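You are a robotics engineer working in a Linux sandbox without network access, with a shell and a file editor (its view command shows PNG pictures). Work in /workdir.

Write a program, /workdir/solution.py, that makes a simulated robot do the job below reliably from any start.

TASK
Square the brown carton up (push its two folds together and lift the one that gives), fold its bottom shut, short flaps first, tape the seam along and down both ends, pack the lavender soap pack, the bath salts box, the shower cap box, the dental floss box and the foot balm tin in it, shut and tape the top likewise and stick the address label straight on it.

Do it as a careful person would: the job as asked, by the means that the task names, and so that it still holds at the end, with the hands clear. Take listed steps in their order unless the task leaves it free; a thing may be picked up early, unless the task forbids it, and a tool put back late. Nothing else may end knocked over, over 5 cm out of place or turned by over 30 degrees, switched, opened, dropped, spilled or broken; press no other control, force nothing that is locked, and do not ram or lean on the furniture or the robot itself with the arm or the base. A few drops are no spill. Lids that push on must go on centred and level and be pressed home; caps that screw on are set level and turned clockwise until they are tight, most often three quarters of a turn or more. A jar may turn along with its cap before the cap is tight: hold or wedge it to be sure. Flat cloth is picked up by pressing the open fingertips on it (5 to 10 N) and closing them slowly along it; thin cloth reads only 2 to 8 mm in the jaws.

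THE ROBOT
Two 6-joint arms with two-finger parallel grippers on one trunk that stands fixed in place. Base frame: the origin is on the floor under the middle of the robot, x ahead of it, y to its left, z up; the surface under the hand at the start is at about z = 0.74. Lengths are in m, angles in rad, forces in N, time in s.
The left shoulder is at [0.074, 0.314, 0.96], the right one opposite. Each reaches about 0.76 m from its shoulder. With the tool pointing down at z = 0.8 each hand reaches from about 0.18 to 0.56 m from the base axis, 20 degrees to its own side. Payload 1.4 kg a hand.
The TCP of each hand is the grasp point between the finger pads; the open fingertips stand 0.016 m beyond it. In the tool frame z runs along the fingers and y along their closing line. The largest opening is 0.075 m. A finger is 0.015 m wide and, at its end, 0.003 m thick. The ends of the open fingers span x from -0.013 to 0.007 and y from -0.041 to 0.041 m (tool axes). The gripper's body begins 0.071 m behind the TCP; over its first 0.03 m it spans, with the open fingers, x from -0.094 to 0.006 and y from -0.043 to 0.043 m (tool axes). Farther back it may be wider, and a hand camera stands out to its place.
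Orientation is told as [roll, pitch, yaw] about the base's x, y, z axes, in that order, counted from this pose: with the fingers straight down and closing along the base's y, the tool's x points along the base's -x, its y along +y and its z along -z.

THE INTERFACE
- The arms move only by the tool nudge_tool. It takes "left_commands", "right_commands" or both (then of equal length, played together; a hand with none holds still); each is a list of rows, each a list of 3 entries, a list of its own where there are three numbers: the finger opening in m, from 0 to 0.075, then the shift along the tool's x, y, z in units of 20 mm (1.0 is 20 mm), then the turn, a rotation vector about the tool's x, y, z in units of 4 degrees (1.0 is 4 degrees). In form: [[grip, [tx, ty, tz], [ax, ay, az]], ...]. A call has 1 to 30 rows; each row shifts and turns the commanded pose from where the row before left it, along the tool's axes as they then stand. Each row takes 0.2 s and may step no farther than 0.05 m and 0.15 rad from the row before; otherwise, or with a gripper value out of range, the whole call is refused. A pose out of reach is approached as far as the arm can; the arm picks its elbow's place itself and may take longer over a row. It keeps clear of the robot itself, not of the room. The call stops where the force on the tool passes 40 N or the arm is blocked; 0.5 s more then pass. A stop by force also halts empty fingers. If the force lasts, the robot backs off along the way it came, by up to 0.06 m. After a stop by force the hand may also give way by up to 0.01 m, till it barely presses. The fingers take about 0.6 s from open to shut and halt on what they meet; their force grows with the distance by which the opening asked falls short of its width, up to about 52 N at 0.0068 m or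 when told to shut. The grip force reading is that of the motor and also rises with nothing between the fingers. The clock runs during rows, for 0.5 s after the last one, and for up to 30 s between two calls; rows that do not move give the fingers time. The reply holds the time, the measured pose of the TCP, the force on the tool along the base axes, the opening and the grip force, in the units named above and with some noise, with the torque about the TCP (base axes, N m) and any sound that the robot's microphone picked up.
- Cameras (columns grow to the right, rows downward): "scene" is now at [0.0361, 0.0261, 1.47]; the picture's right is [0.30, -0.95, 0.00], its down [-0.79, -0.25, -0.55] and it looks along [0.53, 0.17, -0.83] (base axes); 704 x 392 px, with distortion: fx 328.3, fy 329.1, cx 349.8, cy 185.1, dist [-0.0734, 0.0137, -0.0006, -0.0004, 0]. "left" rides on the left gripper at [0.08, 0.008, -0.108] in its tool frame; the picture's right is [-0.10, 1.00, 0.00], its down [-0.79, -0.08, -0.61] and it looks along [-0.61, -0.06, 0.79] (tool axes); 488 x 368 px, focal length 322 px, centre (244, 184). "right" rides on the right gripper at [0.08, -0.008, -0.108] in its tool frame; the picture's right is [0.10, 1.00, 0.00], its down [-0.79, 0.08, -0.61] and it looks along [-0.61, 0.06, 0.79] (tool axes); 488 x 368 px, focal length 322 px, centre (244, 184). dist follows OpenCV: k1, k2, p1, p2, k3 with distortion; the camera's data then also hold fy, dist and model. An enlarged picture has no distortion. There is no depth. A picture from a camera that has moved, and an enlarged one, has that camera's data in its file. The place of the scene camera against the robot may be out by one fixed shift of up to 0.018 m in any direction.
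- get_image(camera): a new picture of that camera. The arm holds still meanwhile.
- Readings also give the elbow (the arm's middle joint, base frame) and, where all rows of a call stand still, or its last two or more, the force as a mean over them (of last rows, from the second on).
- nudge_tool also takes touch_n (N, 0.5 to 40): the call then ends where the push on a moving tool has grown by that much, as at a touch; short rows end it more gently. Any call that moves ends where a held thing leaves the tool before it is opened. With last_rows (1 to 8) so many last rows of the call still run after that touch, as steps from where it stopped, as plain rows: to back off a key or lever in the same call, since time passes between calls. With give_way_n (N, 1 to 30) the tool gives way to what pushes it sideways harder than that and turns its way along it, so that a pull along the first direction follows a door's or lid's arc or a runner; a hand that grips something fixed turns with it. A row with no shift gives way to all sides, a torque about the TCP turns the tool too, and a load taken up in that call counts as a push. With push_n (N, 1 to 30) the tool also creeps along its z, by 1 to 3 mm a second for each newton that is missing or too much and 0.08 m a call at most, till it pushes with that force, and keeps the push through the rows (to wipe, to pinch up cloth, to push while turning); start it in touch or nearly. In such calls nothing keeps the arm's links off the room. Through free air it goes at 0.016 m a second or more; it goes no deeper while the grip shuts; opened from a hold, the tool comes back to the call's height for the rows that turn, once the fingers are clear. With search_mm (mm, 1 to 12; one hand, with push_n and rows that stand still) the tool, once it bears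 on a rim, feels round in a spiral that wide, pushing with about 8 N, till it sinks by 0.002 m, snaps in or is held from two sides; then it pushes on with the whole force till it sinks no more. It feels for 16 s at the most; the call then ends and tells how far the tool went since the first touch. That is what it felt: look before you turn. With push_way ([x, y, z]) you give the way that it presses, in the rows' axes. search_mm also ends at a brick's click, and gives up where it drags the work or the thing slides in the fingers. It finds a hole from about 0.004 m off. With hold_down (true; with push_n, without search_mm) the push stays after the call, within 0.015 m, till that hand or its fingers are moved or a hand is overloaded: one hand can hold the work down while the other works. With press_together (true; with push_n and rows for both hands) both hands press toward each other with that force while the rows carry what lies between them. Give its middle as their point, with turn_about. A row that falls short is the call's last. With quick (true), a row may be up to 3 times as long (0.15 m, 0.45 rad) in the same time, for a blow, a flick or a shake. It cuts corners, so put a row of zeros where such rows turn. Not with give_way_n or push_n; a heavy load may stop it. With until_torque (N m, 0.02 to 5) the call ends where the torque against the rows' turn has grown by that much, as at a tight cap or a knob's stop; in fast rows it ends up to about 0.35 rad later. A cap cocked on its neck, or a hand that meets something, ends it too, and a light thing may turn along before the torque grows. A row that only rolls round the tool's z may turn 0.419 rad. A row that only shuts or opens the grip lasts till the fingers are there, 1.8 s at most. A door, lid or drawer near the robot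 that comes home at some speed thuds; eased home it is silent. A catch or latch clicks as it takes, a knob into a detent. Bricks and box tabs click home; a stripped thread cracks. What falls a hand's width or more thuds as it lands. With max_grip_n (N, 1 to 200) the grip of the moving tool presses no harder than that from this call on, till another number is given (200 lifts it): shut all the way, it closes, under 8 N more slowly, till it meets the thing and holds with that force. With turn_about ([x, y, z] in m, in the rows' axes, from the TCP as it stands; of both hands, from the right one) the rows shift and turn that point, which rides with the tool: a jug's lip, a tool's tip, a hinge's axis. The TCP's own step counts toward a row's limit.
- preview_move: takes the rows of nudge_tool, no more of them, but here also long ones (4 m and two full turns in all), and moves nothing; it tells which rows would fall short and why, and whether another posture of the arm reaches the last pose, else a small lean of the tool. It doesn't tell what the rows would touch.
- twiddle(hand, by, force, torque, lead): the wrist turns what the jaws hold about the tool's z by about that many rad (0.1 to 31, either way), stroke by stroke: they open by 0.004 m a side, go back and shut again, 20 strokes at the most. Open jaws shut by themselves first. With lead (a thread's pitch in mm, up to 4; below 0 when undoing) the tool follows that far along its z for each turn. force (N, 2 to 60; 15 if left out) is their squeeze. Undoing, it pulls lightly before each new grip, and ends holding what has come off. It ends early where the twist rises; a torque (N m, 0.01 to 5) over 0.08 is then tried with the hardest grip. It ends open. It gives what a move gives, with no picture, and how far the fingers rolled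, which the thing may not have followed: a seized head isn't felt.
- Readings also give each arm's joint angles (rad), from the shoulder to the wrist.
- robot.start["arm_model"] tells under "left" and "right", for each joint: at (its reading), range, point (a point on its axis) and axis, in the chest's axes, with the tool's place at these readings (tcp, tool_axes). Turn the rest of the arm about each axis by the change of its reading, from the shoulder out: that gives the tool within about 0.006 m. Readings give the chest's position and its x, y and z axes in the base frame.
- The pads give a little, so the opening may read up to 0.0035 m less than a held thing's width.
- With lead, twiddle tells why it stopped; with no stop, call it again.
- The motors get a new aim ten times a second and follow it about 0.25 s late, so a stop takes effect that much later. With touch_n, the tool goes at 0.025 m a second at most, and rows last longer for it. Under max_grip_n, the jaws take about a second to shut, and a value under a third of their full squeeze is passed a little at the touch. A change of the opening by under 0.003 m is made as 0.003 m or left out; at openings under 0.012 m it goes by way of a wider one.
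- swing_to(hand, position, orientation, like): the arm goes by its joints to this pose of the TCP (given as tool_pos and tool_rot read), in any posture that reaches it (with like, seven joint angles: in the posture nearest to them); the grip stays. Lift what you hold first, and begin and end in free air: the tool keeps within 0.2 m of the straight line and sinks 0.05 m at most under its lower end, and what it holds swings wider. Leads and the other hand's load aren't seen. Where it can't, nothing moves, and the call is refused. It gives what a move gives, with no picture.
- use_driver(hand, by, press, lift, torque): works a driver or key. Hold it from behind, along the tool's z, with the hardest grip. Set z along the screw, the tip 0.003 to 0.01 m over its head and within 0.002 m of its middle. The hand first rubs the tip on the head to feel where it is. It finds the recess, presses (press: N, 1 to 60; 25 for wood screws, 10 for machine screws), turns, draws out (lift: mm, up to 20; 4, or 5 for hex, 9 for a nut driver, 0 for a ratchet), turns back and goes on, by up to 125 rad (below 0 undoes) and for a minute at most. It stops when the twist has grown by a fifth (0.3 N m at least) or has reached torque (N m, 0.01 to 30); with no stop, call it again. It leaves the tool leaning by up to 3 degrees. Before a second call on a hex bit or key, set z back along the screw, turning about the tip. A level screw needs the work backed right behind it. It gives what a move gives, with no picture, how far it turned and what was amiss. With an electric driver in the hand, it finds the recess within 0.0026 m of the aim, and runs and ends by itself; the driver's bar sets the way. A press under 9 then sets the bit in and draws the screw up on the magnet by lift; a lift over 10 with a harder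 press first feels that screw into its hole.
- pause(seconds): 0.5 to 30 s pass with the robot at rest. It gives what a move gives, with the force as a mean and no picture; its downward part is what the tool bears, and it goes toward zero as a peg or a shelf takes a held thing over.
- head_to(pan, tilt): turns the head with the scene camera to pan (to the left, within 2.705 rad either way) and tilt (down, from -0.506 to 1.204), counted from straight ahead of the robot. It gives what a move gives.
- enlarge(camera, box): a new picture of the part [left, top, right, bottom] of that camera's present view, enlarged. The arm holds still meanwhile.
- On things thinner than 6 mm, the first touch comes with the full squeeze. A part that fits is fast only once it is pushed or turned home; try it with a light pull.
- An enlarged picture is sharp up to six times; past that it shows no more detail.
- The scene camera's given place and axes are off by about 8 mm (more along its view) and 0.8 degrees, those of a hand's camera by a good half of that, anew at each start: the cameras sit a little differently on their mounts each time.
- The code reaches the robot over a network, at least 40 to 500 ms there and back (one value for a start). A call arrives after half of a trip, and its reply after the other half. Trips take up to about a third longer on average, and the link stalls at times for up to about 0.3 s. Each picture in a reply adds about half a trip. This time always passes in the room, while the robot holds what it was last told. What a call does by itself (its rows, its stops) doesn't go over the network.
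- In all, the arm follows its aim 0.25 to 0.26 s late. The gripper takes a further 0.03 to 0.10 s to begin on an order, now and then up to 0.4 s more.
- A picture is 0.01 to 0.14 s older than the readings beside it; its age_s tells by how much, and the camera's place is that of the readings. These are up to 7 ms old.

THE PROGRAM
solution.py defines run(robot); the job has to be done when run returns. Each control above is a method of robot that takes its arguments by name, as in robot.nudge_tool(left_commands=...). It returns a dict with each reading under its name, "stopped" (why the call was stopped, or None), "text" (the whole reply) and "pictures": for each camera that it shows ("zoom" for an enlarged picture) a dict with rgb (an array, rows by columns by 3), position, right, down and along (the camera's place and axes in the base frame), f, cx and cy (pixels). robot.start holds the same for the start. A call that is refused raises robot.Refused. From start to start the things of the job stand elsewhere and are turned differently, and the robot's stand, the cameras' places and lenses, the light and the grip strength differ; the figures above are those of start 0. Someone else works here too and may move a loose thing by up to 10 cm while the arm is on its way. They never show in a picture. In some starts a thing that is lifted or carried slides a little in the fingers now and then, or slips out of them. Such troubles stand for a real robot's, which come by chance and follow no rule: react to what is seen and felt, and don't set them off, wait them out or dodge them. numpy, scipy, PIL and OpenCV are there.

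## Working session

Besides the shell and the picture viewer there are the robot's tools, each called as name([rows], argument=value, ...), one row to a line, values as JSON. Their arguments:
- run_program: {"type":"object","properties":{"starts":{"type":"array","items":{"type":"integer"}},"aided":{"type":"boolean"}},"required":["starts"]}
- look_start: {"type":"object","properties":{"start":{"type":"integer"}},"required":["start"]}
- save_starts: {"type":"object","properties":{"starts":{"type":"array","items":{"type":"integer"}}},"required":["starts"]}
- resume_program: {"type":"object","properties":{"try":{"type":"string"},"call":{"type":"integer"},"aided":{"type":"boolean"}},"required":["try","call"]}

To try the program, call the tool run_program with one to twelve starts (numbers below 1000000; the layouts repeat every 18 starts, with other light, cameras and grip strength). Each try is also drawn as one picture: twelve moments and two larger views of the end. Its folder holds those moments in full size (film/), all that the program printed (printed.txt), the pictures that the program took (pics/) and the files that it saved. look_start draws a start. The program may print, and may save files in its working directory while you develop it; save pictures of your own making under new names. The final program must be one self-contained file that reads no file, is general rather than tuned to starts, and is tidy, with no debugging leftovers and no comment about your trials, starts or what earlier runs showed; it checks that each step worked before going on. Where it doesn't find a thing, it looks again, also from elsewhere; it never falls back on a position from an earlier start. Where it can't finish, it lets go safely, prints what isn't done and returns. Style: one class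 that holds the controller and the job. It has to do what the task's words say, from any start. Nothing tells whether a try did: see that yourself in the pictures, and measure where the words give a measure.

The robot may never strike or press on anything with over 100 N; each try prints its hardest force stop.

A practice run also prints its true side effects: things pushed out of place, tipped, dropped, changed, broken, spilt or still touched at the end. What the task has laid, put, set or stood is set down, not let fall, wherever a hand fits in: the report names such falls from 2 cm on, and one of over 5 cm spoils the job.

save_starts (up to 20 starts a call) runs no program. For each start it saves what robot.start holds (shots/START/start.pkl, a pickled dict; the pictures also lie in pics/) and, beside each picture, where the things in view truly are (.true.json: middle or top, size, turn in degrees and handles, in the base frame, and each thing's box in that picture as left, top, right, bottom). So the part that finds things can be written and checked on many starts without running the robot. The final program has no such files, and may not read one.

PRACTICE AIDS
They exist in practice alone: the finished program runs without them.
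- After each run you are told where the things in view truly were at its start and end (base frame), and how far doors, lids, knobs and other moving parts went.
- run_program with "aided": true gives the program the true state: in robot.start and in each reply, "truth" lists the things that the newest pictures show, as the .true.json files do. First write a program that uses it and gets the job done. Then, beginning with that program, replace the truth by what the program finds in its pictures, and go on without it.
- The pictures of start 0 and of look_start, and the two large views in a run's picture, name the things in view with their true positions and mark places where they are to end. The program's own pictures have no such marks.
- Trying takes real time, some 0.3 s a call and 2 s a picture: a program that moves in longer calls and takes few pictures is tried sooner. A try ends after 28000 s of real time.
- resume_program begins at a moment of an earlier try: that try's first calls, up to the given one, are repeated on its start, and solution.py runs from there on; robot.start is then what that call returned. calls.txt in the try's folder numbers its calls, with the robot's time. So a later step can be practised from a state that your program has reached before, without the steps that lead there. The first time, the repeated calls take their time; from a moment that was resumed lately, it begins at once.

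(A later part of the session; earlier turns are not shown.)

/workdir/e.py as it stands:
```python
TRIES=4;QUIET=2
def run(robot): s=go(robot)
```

```bash
cd /workdir && cat src/f_tape.py src/g_pack.py
```

```text
    # ---------------------------------------------------------------- carrying things

    def take(self, hand, name, grasp, opening):
        """Comes down on a thing that lies on the table, grips it and lifts it."""
        self.travel(hand, raised(self.things[name] @ grasp, 0.075), opening)
        if not self.still_there(name, hand):
            raise Trouble(f'the {name} has been moved')
        goal = self.things[name] @ grasp
        self.follow(hand, raised(goal, vec(0.06, 0.045, 0.03, 0.018, 0.009, 0.003, 0)))
        self.grip(hand, 0, max_grip_n=GOODS_GRIP if name in GOODS else 200)
        self.carried[hand] = name, grasp, max(self.state[hand + '_grip_width'], 0.017)
        self.check_grip(hand)
        self.homes.setdefault(name, self.things[name])
        del self.room[name]
        self.held[hand] = balls_of(grasp, self.sizes.get(name))
        self.load[hand] = np.r_[Z, 0, 0, 0] if name in GOODS else np.r_[3.4 * Z, apply(inv(grasp), (0.02, 0, 0.028))]
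        self.move(hand, raised(goal, 0.08), 0.015)
        self.check_grip(hand)

    def holding(self, hand):
        name, _, width = self.carried[hand]
        return width - (0.012 if name in GOODS else 0.002) < self.state[hand + '_grip_width'] < (0.072 if name in GOODS else 0.026)

    def check_grip(self, hand):
        if not self.holding(hand):
            raise Trouble(f'the {self.carried[hand][0]} is not between the fingers')

    def release(self, hand, opening):
        self.grip(hand, opening)
        self.carried[hand] = self.held[hand] = self.load[hand] = None

    def lay(self, hand, spot):
        """Sets what the hand carries down on the table."""
        name, grasp, _ = self.carried[hand]
        self.travel(hand, raised(spot @ grasp, 0.05))
        self.move(hand, raised(spot @ grasp, 0.002), 0.01)
        self.load[hand] = None
        self.move(hand, spot @ grasp)
        self.check_grip(hand)
        self.release(hand, min(self.state[hand + '_grip_width'] + 0.038, OPEN))
        self.put(name, spot)
        self.move(hand, raised(spot @ grasp, 0.08))

    # ---------------------------------------------------------------- the tape gun

    def carrying_rate(self, spot, along, tilt):
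        ways = joined(*(raised(T @ carrying(along, tilt), vec(0, 0.08)) for T in (self.things['gun'], spot)))
        room = self.rate('right', ways, ('tips', 'gun'), opening=0.06, other=False)
        return np.minimum(room, 0.018) - (0.1 * np.abs(along + 0.062) + 1e-4 * np.abs(tilt - 20))[:, 0]

    def move_gun(self, spot):
        """Takes the gun to another place on the table and makes sure that it lies there."""
        choice, rate = self.search(lambda *choice: self.carrying_rate(spot, *choice), CARRYING_RANGES)
        print('!carry', np.round(choice, 3), r1([rate]))
        self.take('right', 'gun', carrying(*choice), 0.06)
        self.lay('right', spot)
        self.park('right')
        change = inv(spot) @ self.find('gun')
        if np.linalg.norm(place(change)) > 0.025 or abs(yaw_of(change)) > 12:
            raise Trouble('the tape gun does not lie where it should')

    def turning_place(self):
        """A free place where the gun can be laid down with the one grasp and taken with the other."""
        carton, = placed(self.carton, [self.hull()])

        def rating(x, y, yaw, *choice):
            spot = flat_pose(x, y, yaw)
            points = apply(spot, GUN_BALLS[:, :3])
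            room = np.min([self.rate('right', raised(spot @ TAPING, vec(0, 0.08)), ('tips', 'gun'), opening=0.06, other=False),
                           self.free_space(points, ('gun',)) - 0.02, self.on_table(points).min((-1, -2)) - 0.02,
                           block_distance(carton, points).min((-1, -2)) - 0.02], 0)
            return np.minimum(room, 0.018) + self.carrying_rate(spot, *choice) - 0.05 * points[..., 1].max((-1, -2))

        choice, rate = self.search(rating, [(0.25, 0.65), (-0.7, -0.25), (-130, 130)] + CARRYING_RANGES, 0.05)
        print('!park', np.round(choice, 3), r1([rate]))
        return flat_pose(*choice[:3])

    def taping_poses(self, carton, press_x, press_tilt, hold_x, azimuth, tilt, spin):
        """The seam, and where the left hand first presses the flaps shut and later holds the carton down."""
        seam = seam_of(carton)
        return seam, pressing(seam, press_x, 0, 0, press_tilt), pressing(seam, hold_x, 0.052, azimuth, tilt, spin)

    def taping_rate(self, carton, first, second, change_x, third, fourth, last, *left):
        seam, press, hold = self.taping_poses(carton, *left)
        box = [block((-0.1135, -0.0785, -0.2), (0.1135, 0.0785, 0), seam)]
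        keys = [(0.15, -TAIL, first)] * 2 + [(ROLLED, 0.02, first), (0.105, 0.012, second), (change_x, 0.012, third),
                                             (-0.1135, 0.012, fourth), (-ROLLED, -LAST_TAIL, last),
                                             (-ROLLED - 0.015, -LAST_TAIL, CUTTING)]
        gun = gun_at(seam, *glide(keys, (1, 1, 1, 2, 3, 1, 2))) @ TAPING
        presses, holds = raised(press, vec(0, 0.08)), joined(hold, lifted(hold))
        options = dict(ignore=('gun',), opening=HANDLE_WIDTH, held=balls_of(TAPING))
        holding = inverse('left', holds)[0]
        room = np.min([self.rate('left', joined(presses, holds), ('tips', 'gun'), -SHUTTING * Z, opening=0.05,
                                 other=False, more=box),
                       self.rate('right', gun[:, :5], other=inverse('left', press)[0], **options),
                       self.rate('right', gun[:, 4:5], other=holding[:, 1:], **options),
                       self.rate('right', gun[:, 4:], other=holding[:, :1], **options),
                       self.rate('right', gun[:, 7:9], push=roller_push(seam, vec(-2, 5), vec(-7, -2)), other=False,
                                 **options)], 0)
        if not self.packed:
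            corners = [self.corner_rate('right', carton @ spun(Y, 180), wall, end) for wall in (FRONT, BACK) for end in (-1, 1)]
            room = np.minimum(room, np.max(corners, 0) + 0.004)
        awkward = 0.2 * np.maximum(0.43 - carton[..., 0, 3], 0) + 5e-4 * np.maximum(np.abs(wrap(yaw_of(carton) + 47, 180)) - 18, 0)
        return np.minimum(room, 0.016) - (awkward + 3e-5 * (left[1] + left[4] + np.abs(first - 92))
                                          + 1e-5 * (np.abs(first - second) + np.abs(second - third)))[:, 0]

    def roller(self, seam):
        return apply(inv(seam) @ self.tool('right') @ inv(TAPING), ROLLER)

    def roll(self, seam, point, pitch, push, steered):
        """Takes the roller on to a point in the seam's frame with a push. It is steered across the seam and one more way."""
        start, goal = self.rolling[:7], np.r_[point, push, pitch]
        stages = int(np.ceil(max(*np.abs(goal - start) / np.r_[[0.012] * 3, [1.5] * 3, 7], 1)))
        steered = Y + np.abs(steered)
        for stage in range(1, stages + 1):
            miss = self.rolling[:3] - self.roller(seam)
            trim = self.rolling[7:] * np.where(steered + (np.abs(push) < 2), 1, 0.75) + 0.6 * steered * np.clip(miss, -0.012, 0.012)
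            aim = np.r_[start + (goal - start) * stage / stages, np.clip(trim, -0.04, 0.04)]
            values, self.rolling = np.linspace(self.rolling, aim, 4)[1:], aim
            poses = gun_at(seam @ pose(values[:, :3] + values[:, 7:]), 0, 0, values[:, 6]) @ TAPING
            self.follow('right', poses, 0, roller_push(seam, values[:, 3], values[:, 5]))
            self.rollrep(seam)

    def round_corner(self, seam, corner, way, inward):
        """Rolls gently along one face till the roller has gone round its end, and gives the roller's place then."""
        pitch, level = self.rolling[6], self.roller(seam) @ inward
        for _ in range(22):
            sunk = self.roller(seam) @ inward - level
            if sunk > 0.018:
                rest = corner + ROLLER_RADIUS * way + inward * ((self.roller(seam) - corner) @ inward)
                self.rolling[7:] += self.rolling[:3] - rest
                self.rolling[:3] = rest
                return rest
            step = 0.004 * way if sunk < 0.005 else 0.002 * way + 0.003 * inward
            self.roll(seam, self.rolling[:3] + step, pitch, 2.4 * inward - 1.2 * way * (sunk > 0.011), way * (sunk < 0.005))
        raise Trouble('the tape gun does not get round the corner')

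    def press_shut(self, left):
        """Presses both long flaps down, each with one fingertip of the left hand, and keeps them so."""
        for _ in range(4):
            self.travel('left', raised(self.taping_poses(self.carton, *left)[1], 0.08), OPEN)
            self.glance('left')
            press, rest = self.taping_poses(self.carton, *left)[1], self.flaps[UPPER, ::2].copy()
            hover = pose(0.048 * Z - self.carton[:3, 1] * FLAP / 2 * np.diff(np.sin(rest * DEG))) @ press
            self.move('left', hover, 0.01)
            self.play({'left': [self.steps('left', [between(hover, press, k)], OPEN - 0.041 * k,
                                           -Z * min(SHUTTING, 2 + 26 * k))[0] for k in np.linspace(0, 1, 14)]})
            self.flaps[UPPER, ::2] = 90
            share, = self.survey([self.scene_picture(place(self.carton), 0.22)], (0.008, 0.008, 0), (0, 0, 3))
            self.rep('shut',0);self.hand_picture('left')
            self.flaps[UPPER, ::2] = rest.clip(50)
            if share > 0.7 and self.state['left_grip_width'] < 0.0365:
                return
            print('?press', share)
            self.follow('left', raised(self.aimed('left'), np.linspace(0, 0.09, 12)))
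            self.look_over(0, (8, 0, 8, 0))
        raise Trouble('the long flaps do not go down together')

    def tape(self):
        """Shuts the long flaps and runs one strip of tape up the one end, along the seam and down the other."""
        first, second, change_x, third, fourth, last, *left = self.arrange(self.taping_rate, TAPING_RANGES, 0.005)
        self.park('left')
        self.take('right', 'gun', TAPING, 0.06)
        self.press_shut(left)
        seam, _, hold = self.taping_poses(self.carton, *left)
        self.travel('right', gun_at(seam, 0.15, -TAIL, first) @ TAPING)
        self.run_tape(seam, hold, first, second, change_x, third, fourth, last)
        self.ease_off('left')
        self.park('left')
        self.lay('right', self.things['gun'])
        self.look_over()
        if not self.taped():
            raise Trouble('the tape does not cover the seam')

    def taped(self):
        """Tells whether the whole seam is more deeply coloured than the bare card beside it."""
        seam = seam_of(self.carton)
        picture = self.scene_picture(place(seam), 0.16)
        points = vec(np.linspace(-0.1, 0.1, 21)[:, None], vec(-0.01, 0.01, -0.05, 0.05), 0)
        saturation = sample(colours(picture['rgb'])[1], project(picture, apply(seam, points)))
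        print('!taped', r1(saturation[:, :2].min(1) / np.median(saturation[:, 2:]), 10))
        return (saturation[:, :2] > 1.3 * np.median(saturation[:, 2:])).mean() > 0.9

    def run_tape(self, seam, hold, first, second, change_x, third, fourth, last):
        corner, top = (ROLLED - ROLLER_RADIUS) * X, ROLLER_RADIUS * Z
        self.rolling = np.r_[0.15, 0, -TAIL, 0, 0, 0, first, 0, 0, 0]
        self.roll(seam, (ROLLED + 0.002, 0, -TAIL), first, 0 * X, X + Z)
        self.roll(seam, (ROLLED, 0, -TAIL), first, -5 * X, Z)
        self.roll(seam, (ROLLED, 0, -0.026), first, -5 * X, Z)
        self.roll(seam, (ROLLED, 0, -0.016), first, -2.4 * X, Z)
        point = self.round_corner(seam, corner, Z, -X)
        self.roll(seam, point - 0.016 * X, second, -6 * Z, X)
        self.roll(seam, top + change_x * X, third, -6 * Z, X)
        self.flaps[UPPER, ::2] = 90
        self.ease_off('left')
        self.travel('left', lifted(hold), HOLD_OPENING)
        self.press_on('left', hold)
        self.rep('hold',0)
        self.roll(seam, top - 0.08 * X, fourth, -6 * Z, X)
        self.roll(seam, top - 0.094 * X, fourth, -2.4 * Z, X)
        point = self.round_corner(seam, -corner, -X, -Z)
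        self.roll(seam, point - 0.012 * Z, fourth, 5 * X, Z)
        end = vec(-ROLLED, 0, -LAST_TAIL)
        self.roll(seam, end, last, 5 * X, Z)
        for pitch in np.arange(last + 6, CUTTING, 5):
            self.roll(seam, end, pitch, 5 * X, Z)
            if 'snap' in self.state['text']:
                break
        self.roll(seam, end, pitch, 0 * X, Z)
        self.roll(seam, end - 0.024 * X, pitch, 0 * X, Z)
        self.move('right', raised(self.aimed('right'), 0.1), 0.012)
        self.rep('cut',0)

    # ---------------------------------------------------------------- packing the goods

    def stowing_rate(self, carton, size, spot, along, tilt, *way):
        """The room that the left hand has as it sets one of the goods down in the carton."""
        walls = placed(carton, [block((-half, -0.06, -0.05), (half, 0, HINGE[i % 2] + FLAP), wall_frame(90.0, i))
                                for i, half in enumerate([LENGTH / 2, WIDTH / 2] * 2)])
        things, (middle, half) = way_in(carton, size, spot, vec(0, 0.12, 0.3, 0.6, 1), *way), box_of(size)
        poses, options = things @ goods_grasp(size, along, tilt), dict(opening=size[1] + 0.01, other=False)
        room = np.min([self.rate('left', poses, {'table', *GOODS}, more=walls, **options),
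                       self.rate('left', poses[:, :2], set(self.room), more=placed(carton, self.packed.values()), **options) + 0.004]
                      + [block_distance(wall, apply(things @ middle, CORNERS * half)).min((-1, -2)) + 0.002 for wall in walls], 0)
        return np.minimum(room, 0.012) - 5e-5 * (np.abs(way[0]) + np.abs(way[1]) + 2 * np.abs(way[2]) + 0.2 * np.abs(way[5]))[:, 0]

    def packing_rate(self, carton, side=None):
        """How well the carton stands for the left arm, with a given side (or either) of it away from that arm."""
        way = place(carton) - vec(0.06, 0.3, 0)
        turn = yaw_of(carton) + 90 * (side or 1) - np.arctan2(way[..., 1], way[..., 0]) / DEG
        askew, rim = np.abs(wrap(turn, 360 if side else 180)), rim_of(carton, vec(0.114, 0.079, 0.05))
        apart = [0.1 * (block_distance(self.room[name][0], rim).min(-1) - 0.02) for name in GOODS if name in self.room]
        reach = np.abs(np.hypot(way[..., 0], way[..., 1]) - 0.475)
        return np.min([0.0005 * (22 - askew), 0.01 - 0.2 * np.maximum(reach - 0.055, 0)] + apart, 0).ravel()

    def picking_rate(self, name, thing, grasp, opening):
        return self.rate('left', raised(thing @ grasp, vec(0, 0.04, 0.08)), ('table', name), opening=opening, other=False,
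                         more=self.panels()[:8])

    def shift(self, name):
        """Takes one of the goods in whatever way there is room for, and sets it down where there is more."""
        size, thing = self.sizes[name], self.things[name]
        step, carton = 90 if size[0] < 0.065 else 180, placed(self.carton, [self.hull()])[0]

        def rating(turn, askew, tilt, x, y, yaw):
            spot, grasp = flat_pose(x, y, yaw), spun(Z, askew) @ turned_grasp(size, turn, 0, tilt, step)
            points = apply(spot, box_points(size))
            there = np.min([self.picking_rate(name, spot, grasp, OPEN),
                            self.picking_rate(name, spot, turned_grasp(size, 0, 0, 25), OPEN),
                            self.free_space(points, (name,)) - 0.01, block_distance(carton, points).min((-1, -2)) - 0.02,
                            self.on_table(points).min((-1, -2)) - 0.01], 0)
            return (np.minimum(self.picking_rate(name, thing, grasp, OPEN), there).clip(None, 0.015) + 0.2 * there.clip(None, 0.03)
                    - (3e-4 * np.abs(askew) + 2e-5 * np.abs(tilt))[:, 0])

        (turn, askew, tilt, *spot), rate = self.search(
            rating, [(-180, 180), (-15, 15), (-30, 62), (0.25, 0.55), (0, 0.6), (-180, 180)], 0.015)
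        print('!shift', name, r1([turn, askew, tilt], 1), np.round(spot, 2), r1([rate]))
        self.demand(rate, f'take the {name}')
        self.take('left', name, spun(Z, askew) @ turned_grasp(size, turn, 0, tilt, step), OPEN)
        self.lay('left', flat_pose(*spot))
        self.park('left')

    def pack(self, name):
        """Packs a thing in the row along the wall that lies away from the left arm. Each row has a wall of its own."""
        if name in self.packed:
            return
        row = next(row for row in ROWS if name in row)
        side = next((np.sign(T[1, 3]) * (1 if other in row else -1) for other, (T, _) in self.packed.items()), None)
        self.arrange(lambda carton, spare: self.packing_rate(carton + 0 * spare[..., None, None], side), [(0, 1)], 0.004,
                     360 if side else 180)

        def rating(turn, along, tilt, *way):
            picking = self.picking_rate(name, self.things[name], turned_grasp(size, turn, along, tilt), opening)
            stowing = self.stowing_rate(self.carton, size, row[name], along, tilt, *way)
            return np.minimum(stowing, picking - 0.004) + 0.05 * np.minimum(picking, 0.025)

        for attempt in range(3):
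            self.find(name)
            size, opening = self.sizes[name], min(self.sizes[name][1] + 0.024, OPEN)
            (turn, along, tilt, *way), rate = self.search(rating, [(-180, 180)] + PACKING_RANGES, 0.005)
            print('!pack', name, np.round([turn, along, tilt, *way], 2), r1([rate]))
            if rate > 0.003 - 0.004 * attempt or attempt == 2:
                break
            if rate > self.search(partial(self.stowing_rate, self.carton, size, row[name]), PACKING_RANGES)[1] - 0.003:
                break
            self.shift(name)
        self.demand(rate, f'pack the {name}')
        self.take('left', name, turned_grasp(size, turn, along, tilt), opening)
        shares = np.r_[np.linspace(1, 0.2, 9), 0.13, 0.08, 0.04, 0.015, 0, -0.005]
        poses = way_in(self.carton, size, row[name], shares, *way) @ goods_grasp(size, along, tilt)
        self.travel('left', poses[0])
        self.check_grip('left')
        self.follow('left', poses)
        self.rep('down', 0, C=floor_of(self.carton))
        self.load['left'] = None
        self.release('left', min(self.state['left_grip_width'] + 0.011, OPEN))
        self.follow('left', poses[-2::-1])
        if not self.lies_in_carton(name):
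            self.find(name)
            raise Trouble(f'the {name} is not in the carton')

    def views_inside(self):
        self.park(*HANDS)
        yield self.scene_picture(place(self.carton), 0.18)
        for q in self.viewpoints('left', place(self.carton), 3, 20):
            self.travel('left', forward('left', q))
            yield self.hand_picture('left')

    def lies_in_carton(self, name):
        """Looks for a thing's colour on the carton's floor, and notes the thing as packed where it shows."""
        floor, (hue, spread, levels, _) = floor_of(self.carton), LOOKS[name]
        points = vec(np.arange(-0.11, 0.11, 0.002)[:, None], np.arange(-0.074, 0.075, 0.002), self.sizes[name][2])
        for picture in self.views_inside():
            hues, saturation, _ = colours(picture['rgb'])
            alike = (np.abs(wrap(hues - hue)) < spread) * (saturation > levels[1]) * picture['clear']
            seen = sample(alike, project(picture, apply(floor, points))) > 0.9
            t = self.truth(name); print('!in', picture['hand'], seen.sum(), seen.any() and r1(points[seen].mean(0)), t and (r1(apply(inv(floor),t['centre'])),t['yaw'],t['tilt']))
            if seen.sum() > 100:
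                spot = floor @ moved(*points[seen].mean(0)[:2], 0)
                self.packed[name], = placed(inv(self.carton) @ spot, [box_of(self.sizes[name])])
                self.weight += 0.5
                return True
        return False
```

```bash
cd /workdir && cat src/h_label.py src/w_job.py src/x_dev.py src/c_finding.py
```

```text
    # ---------------------------------------------------------------- the address label

    def labelling_rate(self, carton, azimuth, side, picking, laying, turn):
        box = [block((-0.114, -0.079, -0.1), (0.114, 0.079, 0), seam_of(carton))]
        grip = raised(self.things['label'], FEEDER_TOP) @ label_grip(azimuth, side, picking, 0, 0.0002 * picking)
        way = label_place(carton, turn, azimuth) @ label_grip(azimuth, side, laying, vec(-0.03, 0), vec(0.11, 0.01))
        options = dict(opening=0.026, other=False, more=box)
        room = np.min([self.rate('right', grip @ moved(0, 0, vec(0, -0.02, -0.045)), ('label',), **options),
                       self.rate('right', grip, **options) + 0.004,
                       self.rate('right', joined(way, way[:, 1:] @ moved(0, 0, -0.044)), opening=0.008, other=False, more=box)], 0)
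        return np.minimum(room, 0.012) - (2e-5 * np.abs(azimuth) + 1e-4 * (picking + laying - 30))[:, 0]

    def stick_label(self):
        """Peels the label off its feeder by the free end, lays it on the carton from the far end on, and presses it."""
        self.find('label')
        azimuth, side, picking, laying, turn = self.arrange(self.labelling_rate, LABELLING_RANGES, 0.004)
        self.travel('right', forward('right', self.viewpoints('right', place(self.things['label']) + FEEDER_TOP * Z, 1)[0]))
        if not self.still_there('label', 'right'):
            raise Trouble('the label feeder has been moved')
        label, spot = raised(self.things['label'], FEEDER_TOP), label_place(self.carton, turn, azimuth)
        grip = label @ label_grip(azimuth, side, picking, 0, 0.0002 * picking)
        self.travel('right', grip @ moved(0, 0, -0.045), 0.026)
        self.follow('right', grip @ moved(0, 0, np.linspace(-0.04, 0, 6)))
        for _ in range(3):
            self.grip('right', 0, max_grip_n=200)
            self.rep('shut', .09, C=label)
            if self.state['right_grip_width'] < 0.001:
                break
            self.grip('right', 0.026)
            self.move('right', pose(-0.005 * label[:3, 0]) @ self.aimed('right'))
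        else:
            raise Trouble('the fingers catch the feeder')
        self.follow('right', label @ label_grip(azimuth, side, picking, vec(0.003, 0.008, 0.015, 0.02, 0.025, 0.03),
                                                vec(0.006, 0.015, 0.03, 0.05, 0.08, 0.12)))
        self.travel('right', spot @ label_grip(azimuth, side, laying, -0.03, 0.11))
        self.rep('over', .12, C=spot)
        for height in (0.085, 0.065, 0.045, 0.025, 0.011):
            back = np.sqrt(0.097 ** 2 - min(height, 0.08) ** 2) - 0.099
            self.move('right', spot @ label_grip(azimuth, side, laying, back, height), 0.004)
        self.move('right', self.aimed('right'), opening=0.008)
        self.move('right', self.aimed('right') @ moved(0, 0, -0.044), 0.003)
        self.move('right', raised(self.aimed('right'), 0.04))
        self.park('right')
        self.things['label on carton'] = self.labelled()

    def labelled(self):
        """The label's frame on the carton, by the white patch there."""
        seam = seam_of(self.carton)
        picture = self.scene_picture(place(seam), 0.16)
        points = vec(np.arange(-0.11, 0.11, 0.001)[:, None], np.arange(-0.075, 0.075, 0.001), 0)
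        _, saturation, light = (sample(part, project(picture, apply(seam, points))) for part in colours(picture['rgb']))
        white = ((saturation < 0.25) & (light > np.median(light))).astype(np.uint8)
        white = cv2.morphologyEx(white, cv2.MORPH_OPEN, np.ones((3, 3))) > 0
        if white.sum() < 2500:
            raise Trouble('the label is not on the carton')
        (x, y), (length, width), turn = cv2.minAreaRect(points[white][:, :2].astype(np.float32))
        turn = wrap(turn + 90 * (length < width), 180)
        print('!labelled', r1([x, y, length, width]), round(turn), self.truth('address label'))
        return seam @ moved(x, y, 0) @ spun(Z, turn)

    def press_label(self):
        """Presses the label on with both fingertips, dab by dab from its middle outward."""
        label = self.things['label on carton']

        def dab(along, tilt, turn):
            return label @ moved(along, 0, 0.001) @ spun(Z, 180 * (turn > 0)) @ leaning(0, tilt)

        def best(hand):
            def rating(tilt, turn):
                poses = raised(dab(vec(-0.05, 0.05, -0.05, 0.05), tilt, turn), vec(0, 0, 0.03, 0.03))
                return np.minimum(self.rate(hand, poses, push=-10 * Z, opening=0.04), 0.015) - 1e-4 * np.abs(tilt[:, 0])

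            return *self.search(rating, [(-35, 35), (-1, 1)]), hand

        choice, rate, hand = max(map(best, HANDS), key=lambda option: option[1])
        print('!dab', hand, r1(choice, 1), r1([rate]))
        self.travel(hand, raised(dab(0, *choice), 0.03), 0.04)
        for along in sorted(np.linspace(-0.05, 0.05, 9), key=abs):
            self.follow(hand, raised(dab(along, *choice), vec(0.014, 0.004, 0, 0, 0, 0, 0.014)),
                        push=np.outer(vec(0, 0, 0.5, 1, 1, 0, 0), -10 * Z))
        self.move(hand, raised(dab(along, *choice), 0.03))
        self.park(hand)
        if abs(wrap(yaw_of(self.labelled()) - yaw_of(self.carton), 180)) > 8:
            raise Trouble('the label is not straight')

    # ---------------------------------------------------------------- the job

    def let_go(self):
        """Sets down what the hands carry, opens them and takes them clear."""
        taken = [carried[0] for carried in self.carried.values() if carried]
        for hand in HANDS:
            with suppress(Trouble, self.robot.Refused):
                if self.carried[hand] and self.holding(hand):
                    self.lay(hand, self.things[self.carried[hand][0]])
                self.release(hand, min(self.state[hand + '_grip_width'] + 0.022, OPEN))
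                if self.clearance(hand, self.aim[hand], more=self.panels()) < 0.02:
                    ways = [self.aimed(hand) @ moved(0, 0, -0.05), raised(self.aimed(hand), 0.05)]
                    self.move(hand, max(ways, key=lambda T: min(inverse(hand, T)[1], 0)), 0.012)
                self.park(hand)
        if self.shear != FLAT:
            with suppress(Trouble):
                self.look_over(4, 10)
        for name in taken:
            with suppress(Trouble):
                if name not in GOODS or not self.lies_in_carton(name):
                    self.find(name)

    def shutting(self, end, peak):
        return [(f'folding the short flaps of the {end}', self.fold_short_flaps, peak),
                (f'folding the front flap of the {end}', self.crease, FRONT),
                (f'folding the back flap of the {end}', self.crease, BACK), (f'taping the {end}', self.tape)]

    def work(self):
        """Does the steps in their order. A step that goes wrong is tried again."""
        steps = [('finding the things', self.look_round),
                 ('laying the tape gun ready', lambda: self.move_gun(self.turning_place())),
                 ('squaring the carton up', self.square_up), *self.shutting('bottom', 150),
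                 ('turning the carton over', self.turn_over),
                 *((f'packing the {name}', self.pack, name) for row in ROWS for name in row), *self.shutting('top', 138),
                 ('laying the label on', self.stick_label), ('pressing the label', self.press_label),
                 ('putting the tape gun back', lambda: self.move_gun(self.homes['gun']))]
        for number, (name, step, *arguments) in enumerate(steps):
            if self.dstep(number, name): continue
            for _ in range(5):
                try:
                    step(*arguments)
                    break
                except (Trouble, self.robot.Refused) as trouble:
                    reason = trouble
                    self.dtrouble(trouble)
                    self.let_go()
            else:
                print(f'Not done, because {reason}:', ', '.join(name for name, *_ in steps[number:]))
                return
        print('The carton is packed, taped and labelled.')
    # dev helpers
    def truth(s,name):
        for t in s.state.get('truth',[]):
            if t['name']==name: return t
    def dfound(s,name,p):
        t=s.truth({'carton':'brown carton','gun':'blue tape gun','label':'address label'}.get(name,name));F=s.things[name];e=''
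        if t:
            G=flat_pose(*t['centre'][:2],t['yaw']);G=G@moved(.075,0,0) if name=='carton' else G@spun(Z,90) if name=='label' else G
            e=r1(place(F)[:2]-place(G)[:2])+[round(wrap(yaw_of(F)-yaw_of(G),180 if name in GOODS else 360))]
        print('found',name.split()[0],(p['hand'] or 's')[0],r1(F[:2,3])+[round(yaw_of(F))],e,round(s.misfit*1e3))
    def dstep(s,n,name):
        if n<getattr(s,'dfirst',0): return True
        if n>LAST: raise Stop()
        s.dfirst=n;s.dn=0
        if n: s.dsave('s%d'%n)
        print('\n#',n,name,'t=%d'%s.state['clock'],'cpu=%d'%time.process_time())
    def dtrouble(s,t):
        import traceback
        print('? step',s.dfirst,str(t)[:150],*[f'{f.name}:{f.lineno}' for f in traceback.extract_tb(t.__traceback__)[1:]][:4]);s.dn+=1
        if s.overview is not None: s.scene_picture()
        if s.dn>=TRIES: raise Stop()
    def angles(s):
        out=[]
        for t in s.state.get('truth',[]):
            if 'now' in t and abs(t['now'])>=3 and abs(t['now']-90)>=3 and 'back wall' not in t['name']: out.append(''.join(w[0] for w in t['name'].split()[2:]).upper()+'=%g'%t['now'])
            if t['name']=='brown carton': out.append(f"C{r1(t['centre'])}y{t['yaw']:g}t{t['tilt']}".replace(' ',''))
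        return ' '.join(sorted(out))
    def dsave(s,tag):
        d={k:v for k,v in s.__dict__.items() if k not in('robot','state')}
        d['overview']={k:(v if k in('f','cx','cy','pose','given','hand') else np.zeros((392,704,0))) for k,v in d['overview'].items()}
        s.state.update(s.robot.pause(seconds=.5));d['_clock']=s.state['clock']
        pickle.dump(d,open(tag+'.pkl','wb'))
    def dcheck(s):
        (c,r),(d,t)=[arm_balls(h,inverse(h,s.command[h])[0],s.opening[h]) for h in HANDS]
        g=ball_gap(c,r,d,t)
        m=min(inverse(h,s.command[h])[1] for h in HANDS)
        p=min((block_distance(o,a[4:])-b[4:]).min() for o in s.room['robot'] for a,b in((c,r),(d,t)))
        f=sys._getframe()
        while f.f_back and f.f_code.co_name in('dcheck','play','move','follow'):f=f.f_back
        if g<.012 or m<.012 or p<.008: print('!cmdgap',r1([g,m,p]),f.f_code.co_name,f.f_lineno)
    def dwatch(s):
        W=s.__dict__.setdefault('dw',{});f=sys._getframe(2);names=[]
        while f and f.f_code.co_name not in('work','go','run'):
            if f.f_code.co_name not in('play','move','follow','<lambda>'): names.append(f'{f.f_code.co_name}:{f.f_lineno}')
            f=f.f_back
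        who=' '.join(names[:3]);mine=[c[0] for c in s.carried.values() if c]
        for t in s.state.get('truth',[]):
            n=t['name']
            if 'centre' not in t or 'now' in t or 'inside' in n or 'plug' in n: continue
            v=np.r_[np.array(t['centre'])*1e3,t.get('yaw',0),t.get('tilt',0)];d=v-W.setdefault(n,v);d[3]=wrap(d[3])
            if np.abs(d).max()>3:
                W[n]=v
                busy=any(w.split(':')[0] in('tip_over','carry','drag','slide_flat','square_up') for w in names[:2]) and not who.startswith('travel')
                if any(m in n for m in mine) or busy and ('carton' in n or n in s.packed): continue
                print('MOVED',n,r1(d,1),who)
    def dload(s):
        import base64
        s.load=dict.fromkeys(HANDS);s.stands=[];s.sizes=dict(GOODS);s.trims={h:np.zeros(6) for h in HANDS};s.__dict__.update(pickle.loads(base64.b64decode(STATE)))
        if 'gun_home' in s.__dict__: s.homes={'gun':s.gun_home}
    def rollrep(s,S):
        RP=apply(inv(TAPING),ROLLER);L=inv(S)@s.tool('right')@inv(TAPING)
        print('[',*r1(s.roller(S)),'t',*r1(s.rolling[7:]),s.state.get('text','').partition('heard:')[2].split('\n')[0],end=']')
    def rep(s,t,w=.22,P=None,C=None):
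        C=s.carton if C is None else C
        if w: s.scene_picture(place(C) if P is None else P,w)
        print(t,*[f"{h[0]}{r1(apply(inv(C),s.tip(h)))}F{r1(s.force(h)@C[:3,:3],1)}w{s.state[h+'_grip_width']*1e3:.1f}".replace(' ','') for h in HANDS],s.angles(),s.state['stopped'][:60] if s.state.get('stopped') else '')

import pickle,json,time,sys,builtins
LOG=[]
def print(*a,end='\n',**k):
    t=' '.join(map(str,a))+end;LOG.append(t)
    if QUIET<2 or t.lstrip()[:1] in '?NT': builtins.print(t,end='')
QUIET=0
LAST,TRIES=99,4
class Stop(Exception): pass
def go(robot):
    s=resume(robot) if 'STATE' in globals() else Packer(robot)
    try: s.work()
    except Stop: pass
    finally: open('log.txt','w').write(''.join(LOG))
    return s
np.set_printoptions(precision=4,suppress=True,linewidth=170)
def r1(a,k=1e3): return [int(round(float(x)*k)) for x in np.ravel(a)]
def resume(robot):
    s=Packer.__new__(Packer);s.robot=robot;s.state=dict(robot.start);s.random=np.random.default_rng(0);s.dload();return s

    # ---------------------------------------------------------------- finding things

    def fit_room(self, picture):
        """The workplace's frame that fits the lines in a picture best, and how well (1 is perfect)."""
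        logs = np.log(cv2.GaussianBlur(picture['rgb'], (0, 0), 1.2) + 4)
        signs = np.dstack([logs.mean(2) / 0.5, (logs[..., 0] - logs[..., 2]) / 0.1])
        signs[picture['clear'] < 1] = np.nan
        grid = np.arange(-1.2, 1.2, 0.005)
        plan = sample(signs, project(picture, vec(grid[:, None], grid, TABLE)), np.nan)
        points, outward, kinds = np.hstack([np.broadcast_arrays(np.linspace(a, b, count), 1j * (a - b) / abs(a - b), kind)
                                            for a, b, count, kind in TABLE_LINES])

        def beside(x, y, yaw, gap):
            cells = (x + 1j * y + np.exp(1j * yaw * DEG) * (points + gap * outward)) / 0.005 + 240.5 + 240.5j
            return plan[(*(np.clip(part, 0, 479).astype(int) for part in (cells.real, cells.imag)), kinds.real.astype(int))]

        def rating(*frame, gaps=(0.006, 0.016)):
            steps = [beside(*frame, gap) - beside(*frame, -gap) for gap in gaps]
            return np.nan_to_num(np.clip(steps, -1, 1)).mean((0, -1))

        frames = vec(*np.meshgrid(np.arange(0.2, 0.8, 0.02), np.arange(-0.5, 0.5, 0.02), np.arange(-60, 61, 4)))
        rates = np.array([rating(*part.reshape(-1, 3).T[..., None], gaps=[0.02]) for part in frames])
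        likely, leeway = frames.reshape(-1, 3)[np.argsort(-rates.ravel())[:4]], vec(0.03, 0.03, 5)
        frame, rate = max((self.search(rating, np.c_[one - leeway, one + leeway]) for one in likely), key=lambda fit: fit[1])
        return flat_pose(*frame), rate / max(np.isfinite(beside(*frame, 0.016) - beside(*frame, -0.016)).mean(), 0.65)

    def on_table(self, points):
        """How far points lie within the table's open edges."""
        x, y, _ = np.moveaxis(apply(inv(self.table), points), -1, 0)
        return np.minimum(x - TABLE_FRONT, TABLE_LEFT - y)

    def locate(self, name, picture, shape=None):
        """The pose of a thing on the table, or None. Goods that have been gripped may have fallen onto another face."""
        if name not in GOODS:
            misfit, T = self.match(name, picture, LOOKS[name][3] if shape is None else shape)
        else:
            sizes = [self.sizes[name]] + [GOODS[name][k] for k in ([0, 1, 2], [0, 2, 1], [1, 2, 0]) if name in self.homes]
            fits = [self.match(name, picture, hull_of(name, size)) for size in sizes]
            best = np.argmin([misfit * (1.4 if k else 1) for k, (misfit, _) in enumerate(fits)])
            misfit, T = fits[best]
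            if misfit < 0.06:
                self.sizes[name] = sizes[best]
            if best: print('?face', name, r1(sizes[best]), r1([f[0] for f in fits]))
        self.misfit = misfit
        return T if misfit < 0.06 else None

    def match(self, name, picture, shape):
        """The misfit and the pose with which a shape (points of its hull) best covers a patch of a thing's colour."""
        hue, spread, levels, _ = LOOKS[name]
        hues, saturation, light = colours(picture['rgb'])
        rows, columns = np.indices(light.shape)
        ground, spots = (on_level(picture, vec(columns, rows), TABLE + z) for z in (0, shape[:, 2].max()))
        inside = (np.maximum(self.on_table(ground), self.on_table(spots)) > -0.04) & (picture['clear'] > 0)
        inside &= block_distance(self.room['furniture'][0], spots) > -0.06
        inside &= apply(inv(self.table), spots)[..., 0] < TABLE_BACK + 0.06
        if name == 'label':
            strength = np.exp(light - np.median(light[inside & (saturation < 0.25)])) * (saturation < 0.3)
        else:
            strength = saturation * (np.abs(wrap(hues - hue)) < spread) * ((saturation < 0.78) | (name != 'carton'))
        area, fits = cv2.contourArea(cv2.convexHull(shape[:, :2].astype(np.float32))), []
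        link = int(picture['f'] * (0.06 if name == 'gun' else 0.006) / (picture['pose'][2, 3] - TABLE)) + 1
        for level in levels:
            mask = cv2.morphologyEx((inside & (strength > level)).astype(np.uint8), cv2.MORPH_OPEN, np.ones((3, 3)))
            count, groups, stats, _ = cv2.connectedComponentsWithStats(cv2.dilate(mask, np.ones((link, link))))
            for group in 1 + np.argsort(-stats[1:, cv2.CC_STAT_AREA])[:8]:
                pixels = cv2.convexHull(cv2.findNonZero(mask * (groups == group)))[:, 0]
                covered = cv2.contourArea(spots[pixels[:, 1], pixels[:, 0], :2].astype(np.float32))
                if 0.3 < covered / area < 3.5:
                    T, misfit, plain = fit_hull(picture, pixels.astype(float), shape)
                    fits.append((misfit / np.sqrt(area) + 0.03 * (1 - plain), T))
        misfit, T = min(fits, key=lambda fit: fit[0], default=(1, None))
        return misfit, T if T is None else self.right_way_round(name, picture, light, T)

    def right_way_round(self, name, picture, light, T):
        """Turns a pose round where the dark mark lies at the other end: the carton's slots, the label's feeder."""
        if name == 'carton':
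            marks = vec(np.linspace(-0.047, -0.023, 25)[:, None], np.r_[-0.115:-0.06:0.005, 0.06:0.115:0.005], 0.008)
        elif name == 'label':
            marks = vec(np.linspace(-0.046, -0.034, 7)[:, None], np.linspace(-0.025, 0.025, 40), FEEDER_TOP)
        else:
            return T

        def mark(T):
            pixels = project(picture, apply(T, marks))
            values = np.where(sample(picture['clear'], pixels) > 0.99, sample(light, pixels), np.nan)
            if name == 'label':
                return np.nan_to_num(np.abs(np.diff(values))).mean()
            return np.nan_to_num(values[:-10] + values[10:] - 2 * values[5:-5]).mean(1).max()

        return max(T, T @ spun(Z, 180), key=mark)

    def put(self, name, T):
        self.things[name] = T
        if name == 'carton':
            self.carton = lying(*T[:2, 3], yaw_of(T))
        else:
            self.room[name] = placed(T, SHAPES.get(name) or [box_of(self.sizes[name])])

    def views(self, name):
        """Pictures in which to look for a thing: where it was, then all over the table, then from the hands."""
        spots = apply(self.table, vec(-0.08, vec(-0.2, 0.2, -0.6), 0))
        if name in self.things:
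            yield self.scene_picture(place(self.things[name]), 0.24 if name in ('carton', 'gun') else 0.15)
            spots = np.vstack([place(self.things[name]), spots])
        self.park(*HANDS)
        for spot in spots:
            yield self.scene_picture(spot, 0.28)
        for spot in spots:
            hand = 'left' if spot[1] > 0 else 'right'
            for q in self.viewpoints(hand, spot, 2):
                self.travel(hand, forward(hand, q))
                yield self.hand_picture(hand)
            self.park(hand)

    def find(self, name):
        """The pose of a thing on the table, from new pictures."""
        for picture in self.views(name):
            T = self.locate(name, picture)
            if T is not None:
                self.put(name, T)
                self.dfound(name, picture)
                return T
        raise Trouble(f'the {name} is nowhere to be seen')

    def still_there(self, name, hand):
        """Takes a close look from the hand that is about to take a thing, and tells whether it lies as expected."""
        part, offset = ('handle', moved(-0.088, HANDLE_Y, 0)) if name == 'gun' else (name, np.eye(4))
        before, size, picture = self.things[name] @ offset, self.sizes.get(name, Y), self.hand_picture(hand)
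        T = self.locate(part, picture)
        if T is not None and self.sizes.get(name, Y) is size:
            turn = wrap(yaw_of(T) - yaw_of(before), 1 if size[0] == size[1] else 180)
            if np.linalg.norm(place(T) - place(before)) < 0.03 and abs(turn) < 12:
                self.put(name, flat_pose(*T[:2, 3], yaw_of(before) + turn) @ inv(offset))
                self.dfound(name, picture)
                return True
        print('?still', name, T is not None and r1(place(T) - place(before)), self.misfit)
        self.park(hand)
        self.find(name)
        return False

    def find_room(self):
        table, rate = self.fit_room(self.scene_picture())
        print('!room', r1(table[:2, 3]), r1([yaw_of(table), rate * 100], 1))
        if rate > 0.55:
            self.table, self.room['furniture'] = table, placed(table, FURNITURE)
        return rate > 0.55

    def look_round(self):
        """Finds the workplace, calibrates arms and cameras, and finds all the things of the job."""
        self.park(*HANDS)
        for pan in (self.state['head pan, tilt'][0], 0, -0.8, 0.8):
            self.turn_head(pan)
            if self.find_room():
                break
        else:
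            raise Trouble('the table is nowhere to be seen')
        x, y, _ = apply(self.table, (-0.08, -0.19, 0))
        self.turn_head(np.arctan2(y, x))
        self.room['unknown'] = [block((TABLE_FRONT, -1, 0), (1, TABLE_LEFT, 0.08), self.table)]
        for _ in range(3):
            self.find('carton')
            if self.calibrate():
                break
        else:
            raise Trouble('the cameras do not agree on where the carton is')
        self.find_room()
        pictures = [self.scene_picture(apply(self.table, (x, y, 0)), 0.27) for x, y in ((-0.15, 0.17), (0, -0.5))]
        for name in THINGS:
            T = self.locate(name, pictures[name not in GOODS])
            if T is not None:
                self.put(name, T)
            self.find(name) if T is None else self.dfound(name, pictures[name not in GOODS])
        del self.room['unknown']
```

```bash
cd /workdir && ./mk.sh e.py && cat dryall.sh && cat dry.py && cat gl4.py && cat ov.py && cat cal9.py
```

```text
#!/bin/bash
cd /workdir; cp solution.py /tmp/sol.py; echo ${@:-0 1 2 3 4 5 7 8 9 10 11 12 13 14 15 16 17} | tr ' ' '\n' | SOL=/tmp/sol.py xargs -P2 -n1 python3 dry.py -q > /tmp/dryall.txt 2>&1; sort -n -s /tmp/dryall.txt | cut -c1-330
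"dry run of solution.py on a perfect, contact-free robot: dry.py [-q] start..."
import glob,json,sys,pickle,numpy as np,runpy,os,io,contextlib,traceback
os.environ['OMP_NUM_THREADS']='1'
os.makedirs('/tmp/dry',exist_ok=True);os.chdir('/tmp/dry');g=runpy.run_path(os.environ.get('SOL','/workdir/solution.py'));globals().update({k:v for k,v in g.items() if not k.startswith('__')})
CORNER={0:(598,213),1:(560,60),2:(490,250),3:(608,225),4:(603,58),5:(552,113),6:(471,-239),7:(517,217),8:(602,103),9:(491,183),10:(551,44),11:(507,56),12:(559,145),13:(552,47),14:(542,47),15:(642,222),16:(543,74),17:(510,88)}
def truths(i):
    out={}
    for j in [i]+list(range(i%18,200,18)):
        for f in sorted(glob.glob(f'/workdir/shots/{j}/pics/*.true.json'),reverse=True):
            t=json.load(open(f));t=t if isinstance(t,list) else [v for v in t.values() if isinstance(v,list)][0]
            for x in t:
                if 'centre' in x: out.setdefault(x['name'],x)
    return out
class Dry:
    class Refused(Exception): pass
    def __init__(s,i):
        s.i=i;s.start=pickle.load(open('/workdir/shots/%s/start.pkl'%(i if i<36 else i%18),'rb'));s.pics=s.start['pictures']
        s.T={h:pose(s.start[h+'_tool_pos'],Rotation.from_euler('xyz',s.start[h+'_tool_rot']).as_matrix()@DOWN) for h in HANDS}
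        if 'STATE' in g:
            import base64;d=pickle.loads(base64.b64decode(STATE));s.T=dict(d['command'])
            for h in HANDS:s.start[h+'_grip_width']=d['opening'][h]
        s.n=0;s.start.update(s.rep())
    def rep(s):
        r={'stopped':None,'text':''}
        for h in HANDS: r[h+'_tool_pos']=list(s.T[h][:3,3]);r[h+'_tool_rot']=list(Rotation.from_matrix(s.T[h][:3,:3]@DOWN).as_euler('xyz'))
        return r
    def nudge_tool(s,**k):
        s.n+=1;r={}
        for h in HANDS:
            for gq,t,a in k.get(h+'_commands',[]): s.T[h]=s.T[h]@pose(np.array(t)*.02,from_rotvec(np.array(a)*4*DEG));r[h+'_grip_width']=max(gq,0 if any(f.name=='stick_label' for f in traceback.extract_stack()) else .003)
        return {**s.rep(),**r}
    def pause(s,**k): return s.rep()
    head_to=preview_move=swing_to=pause
def look_round(s):
    i=s.robot.i;s.park(*HANDS);f=f'/workdir/lay/{i%18}.pkl'
    if os.path.exists(f):
        d=pickle.load(open(f,'rb'));s.table=d['table']
        for n,T in d['things'].items(): s.put(n,T)
    else:
        s.table=flat_pose(*vec(*CORNER[i%18])/1e3,-45*(i%18==6));T=truths(i)
        for n in [*THINGS,'carton']:
            t=T.get({'carton':'brown carton','gun':'blue tape gun','label':'address label'}.get(n,n))
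            if t is None: F=s.table@{'label':moved(.12,-.37,0),'gun':moved(-.08,-.6,0),'carton':moved(-.1,-.25,0)@spun(Z,-90)}.get(n,moved(-.1,.3,0))
            else: F=flat_pose(*t['centre'][:2],t['yaw']);F=F@moved(.075,0,0) if n=='carton' else F@spun(Z,90) if n=='label' else F
            s.put(n,F)
    s.room['furniture']=placed(s.table,FURNITURE)
P=Packer;P.look_round=look_round;P.survey=lambda s,p,*a,**k:[1.0]*len(p);P.round_corner=lambda s,seam,c,w,i:c+.012*w+.006*i
P.rollrep=P.rep=P.dsave=P.hand_picture=P.scene_picture=P.dfound=P.dlog=lambda *a,**k:0
P.find=lambda s,n:s.things[n];P.still_there=P.holding=P.taped=P.labelled=P.lies_in_carton=P.carton_stays=lambda *a,**k:True
def lic(s,n):
    sp=next(r[n] for r in ROWS if n in r);s.packed[n],=placed(inv(s.carton)@floor_of(s.carton)@moved(sp,ROW,0),[box_of(GOODS[n])]);s.park(*HANDS);return True
P.lies_in_carton=lic
P.look_over=lambda s,*a,**k:s.park(*HANDS)
P.where_held=lambda s,name,grasp:grasp
P.labelled=lambda s:label_place(s.carton,1,1)
P.find=lambda s,n:s.things[n]
P.find_flat=lambda s:s.park(*HANDS)
g["print"].__globals__["QUIET"]=0;g["print"].__globals__["open"]=lambda *a:io.StringIO()
args=[a for a in sys.argv[1:] if a[0]!='-'];quiet='-q' in sys.argv
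for i in map(int,args):
    d=Dry(i);out=io.StringIO();t0=time.process_time();err=''
    try:
        with contextlib.redirect_stdout(out): g['run'](d)
    except Exception: err='\n'.join([f'{f.name}:{f.lineno} {f.line[:110]}' for f in traceback.extract_tb(sys.exc_info()[2])[-3:]]+[repr(sys.exc_info()[1])[:200]])
    L=out.getvalue().split('\n');open(f'/tmp/dry/{i}.txt','w').write('\n'.join(L)+err)
    print(i,'calls',d.n,'cpu',round(time.process_time()-t0),'drags',sum('!drag' in l for l in L),'gaps',sum('cmdgap' in l for l in L),*[l[:150] for l in L if l.startswith(('Not','?'))],err,flush=True)
    if not quiet: print(*[l[l.index('!'):][:150] for l in L if '!' in l and 'cmdgap' not in l][-24:],*[l[l.index('!'):] for l in L if 'cmdgap' in l][:4],sep='\n')
from gl2 import *
import t as tt;tt.QUIET=2
R=[]
for g in G:
    if g['step']==7: continue
    s,p,after=setup(g);b=s.panels();h=p['hand'];s.hand_picture=lambda h:p;s.aim[h]=s.joints(h);s.confirm=lambda:0
    tt.LOG.clear();s.glance(h);l=tt.LOG[-1].replace(' ','');sh=int(l.split(',')[-1].split(']')[0])
    im=over(p,b);im=over({**p,'pose':s.camera_of(p,{h:s.errors[h]+np.r_[s.trims[h],np.zeros(6)]})},s.panels(),c=(0,255,0),im=im);cv2.putText(im,f"{g['run'][9:]} {g['step']} {g['file'][:5]} {l[l.index('['):-1]}",(4,14),0,.5,(255,255,0))
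    R.append((sh,g['shift'][3],im,g['next'],eval(l[l.index('['):l.index(']')+1])))
a=np.array([r[:2] for r in R]);builtins.print(len(R),'old',np.percentile(a[:,1],[3,10,25,50]),(a[:,1]<60).sum(),'new',np.percentile(a[:,0],[3,10,25,50]),(a[:,0]<60).sum(),'rms',np.std([r[4] for r in R],0))
R.sort(key=lambda r:r[0]);sheet([r[2] for r in R][:12],4);sheet([r[2] for r in R if r[3]=='shut'][:16],4,'v/b.png')
R.sort(key=lambda r:-np.linalg.norm(r[4]));sheet([r[2] for r in R][:12],4,'v/c.png')
from pv import *
def state(run,tag):
    d=glob.glob(f'/workdir/runs/{run}*')[0];s=Packer.__new__(Packer);s.__dict__.update(pickle.load(open(f'{d}/{tag}.pkl','rb')));s.dir=d;s.random=np.random.default_rng(0);s.state={};s.__dict__.setdefault("trims",{h:np.zeros(6) for h in HANDS});s.__dict__.setdefault("sizes",dict(GOODS));s.__dict__.setdefault("homes",{"gun":s.__dict__.get("gun_home")});return s
def pic(s,name):
    raw=load(glob.glob(f'{s.dir}/pics/{name}*.png')[0]);hand='left' if 'left' in name else 'right' if 'right' in name else None
    for h in HANDS:
        T=camera_pose(raw)@inv(s.mounts[h]) if h==hand else s.command[h]
        s.state[h+'_tool_pos']=place(T);s.state[h+'_tool_rot']=Rotation.from_matrix(T[:3,:3]@DOWN).as_euler('xyz');s.state.setdefault(h+'_grip_width',.06)
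    return s.prepare(raw,hand)
def over(p,blocks=(),points=(),k=1,c=(255,0,0),im=None):
    im=cv2.resize((p['rgb'].clip(0,255)*(.6+.4*p['clear'][...,None])).astype(np.uint8),None,fx=k,fy=k) if im is None else im
    px=lambda P:((project(p,P)+.5)*k).astype(np.int32)
    for T,h in blocks: cv2.polylines(im,[cv2.convexHull(px(apply(T,CORNERS*h)))],True,c,1)
    for q in px(np.reshape(points,(-1,3))): cv2.circle(im,tuple(map(int,q)),2,c,-1)
    return im
import os;os.environ['OMP_NUM_THREADS']='1'
from ov import *
import sys,re,time
G=Packer.calibrate.__globals__;G['QUIET']=2
for r in sys.argv[1:]:
    s=state('098_start0','s1');s.dir='/workdir/runs/'+r;log=open(s.dir+'/log.txt').read();s.errors={k:v*0 for k,v in s.errors.items()};s.lead={h:np.zeros(6) for h in HANDS}
    names=sorted((os.path.basename(f)[:-4] for f in glob.glob(s.dir+'/pics/*.png') if not os.path.basename(f).startswith('000')))
    hs=[i for i,n in enumerate(names) if n[4:] in('left','right')][:12];P=[pic(s,n) for n in names[hs[0]-1:hs[-1]+2]]
    m=re.search(r'found carton s \[(.*?)\] (\[.*?\])?',log);f=np.array(eval(m.group(1)),float);e=np.array(eval(m.group(2) or '[0,0,0]'));s.carton=lying(*f[:2]/1e3,f[2])
    it=iter(P);s.scene_picture=s.hand_picture=lambda *a:next(it);s.viewpoints=lambda *a:[np.zeros(6)]*6;s.travel=s.park=lambda *a:0;s.overview=P[0];G['LOG'].clear();t=time.time()
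    ok=s.calibrate();builtins.print(r[4:],ok,round(time.time()-t),'err',r1(s.carton[:2,3]-(f-e)[:2]/1e3),G['LOG'][-1].replace(', ',',')[5:].split(']')[0],r1(s.errors['left'][:6]),r1(s.errors['right'][:6]),flush=True)
```

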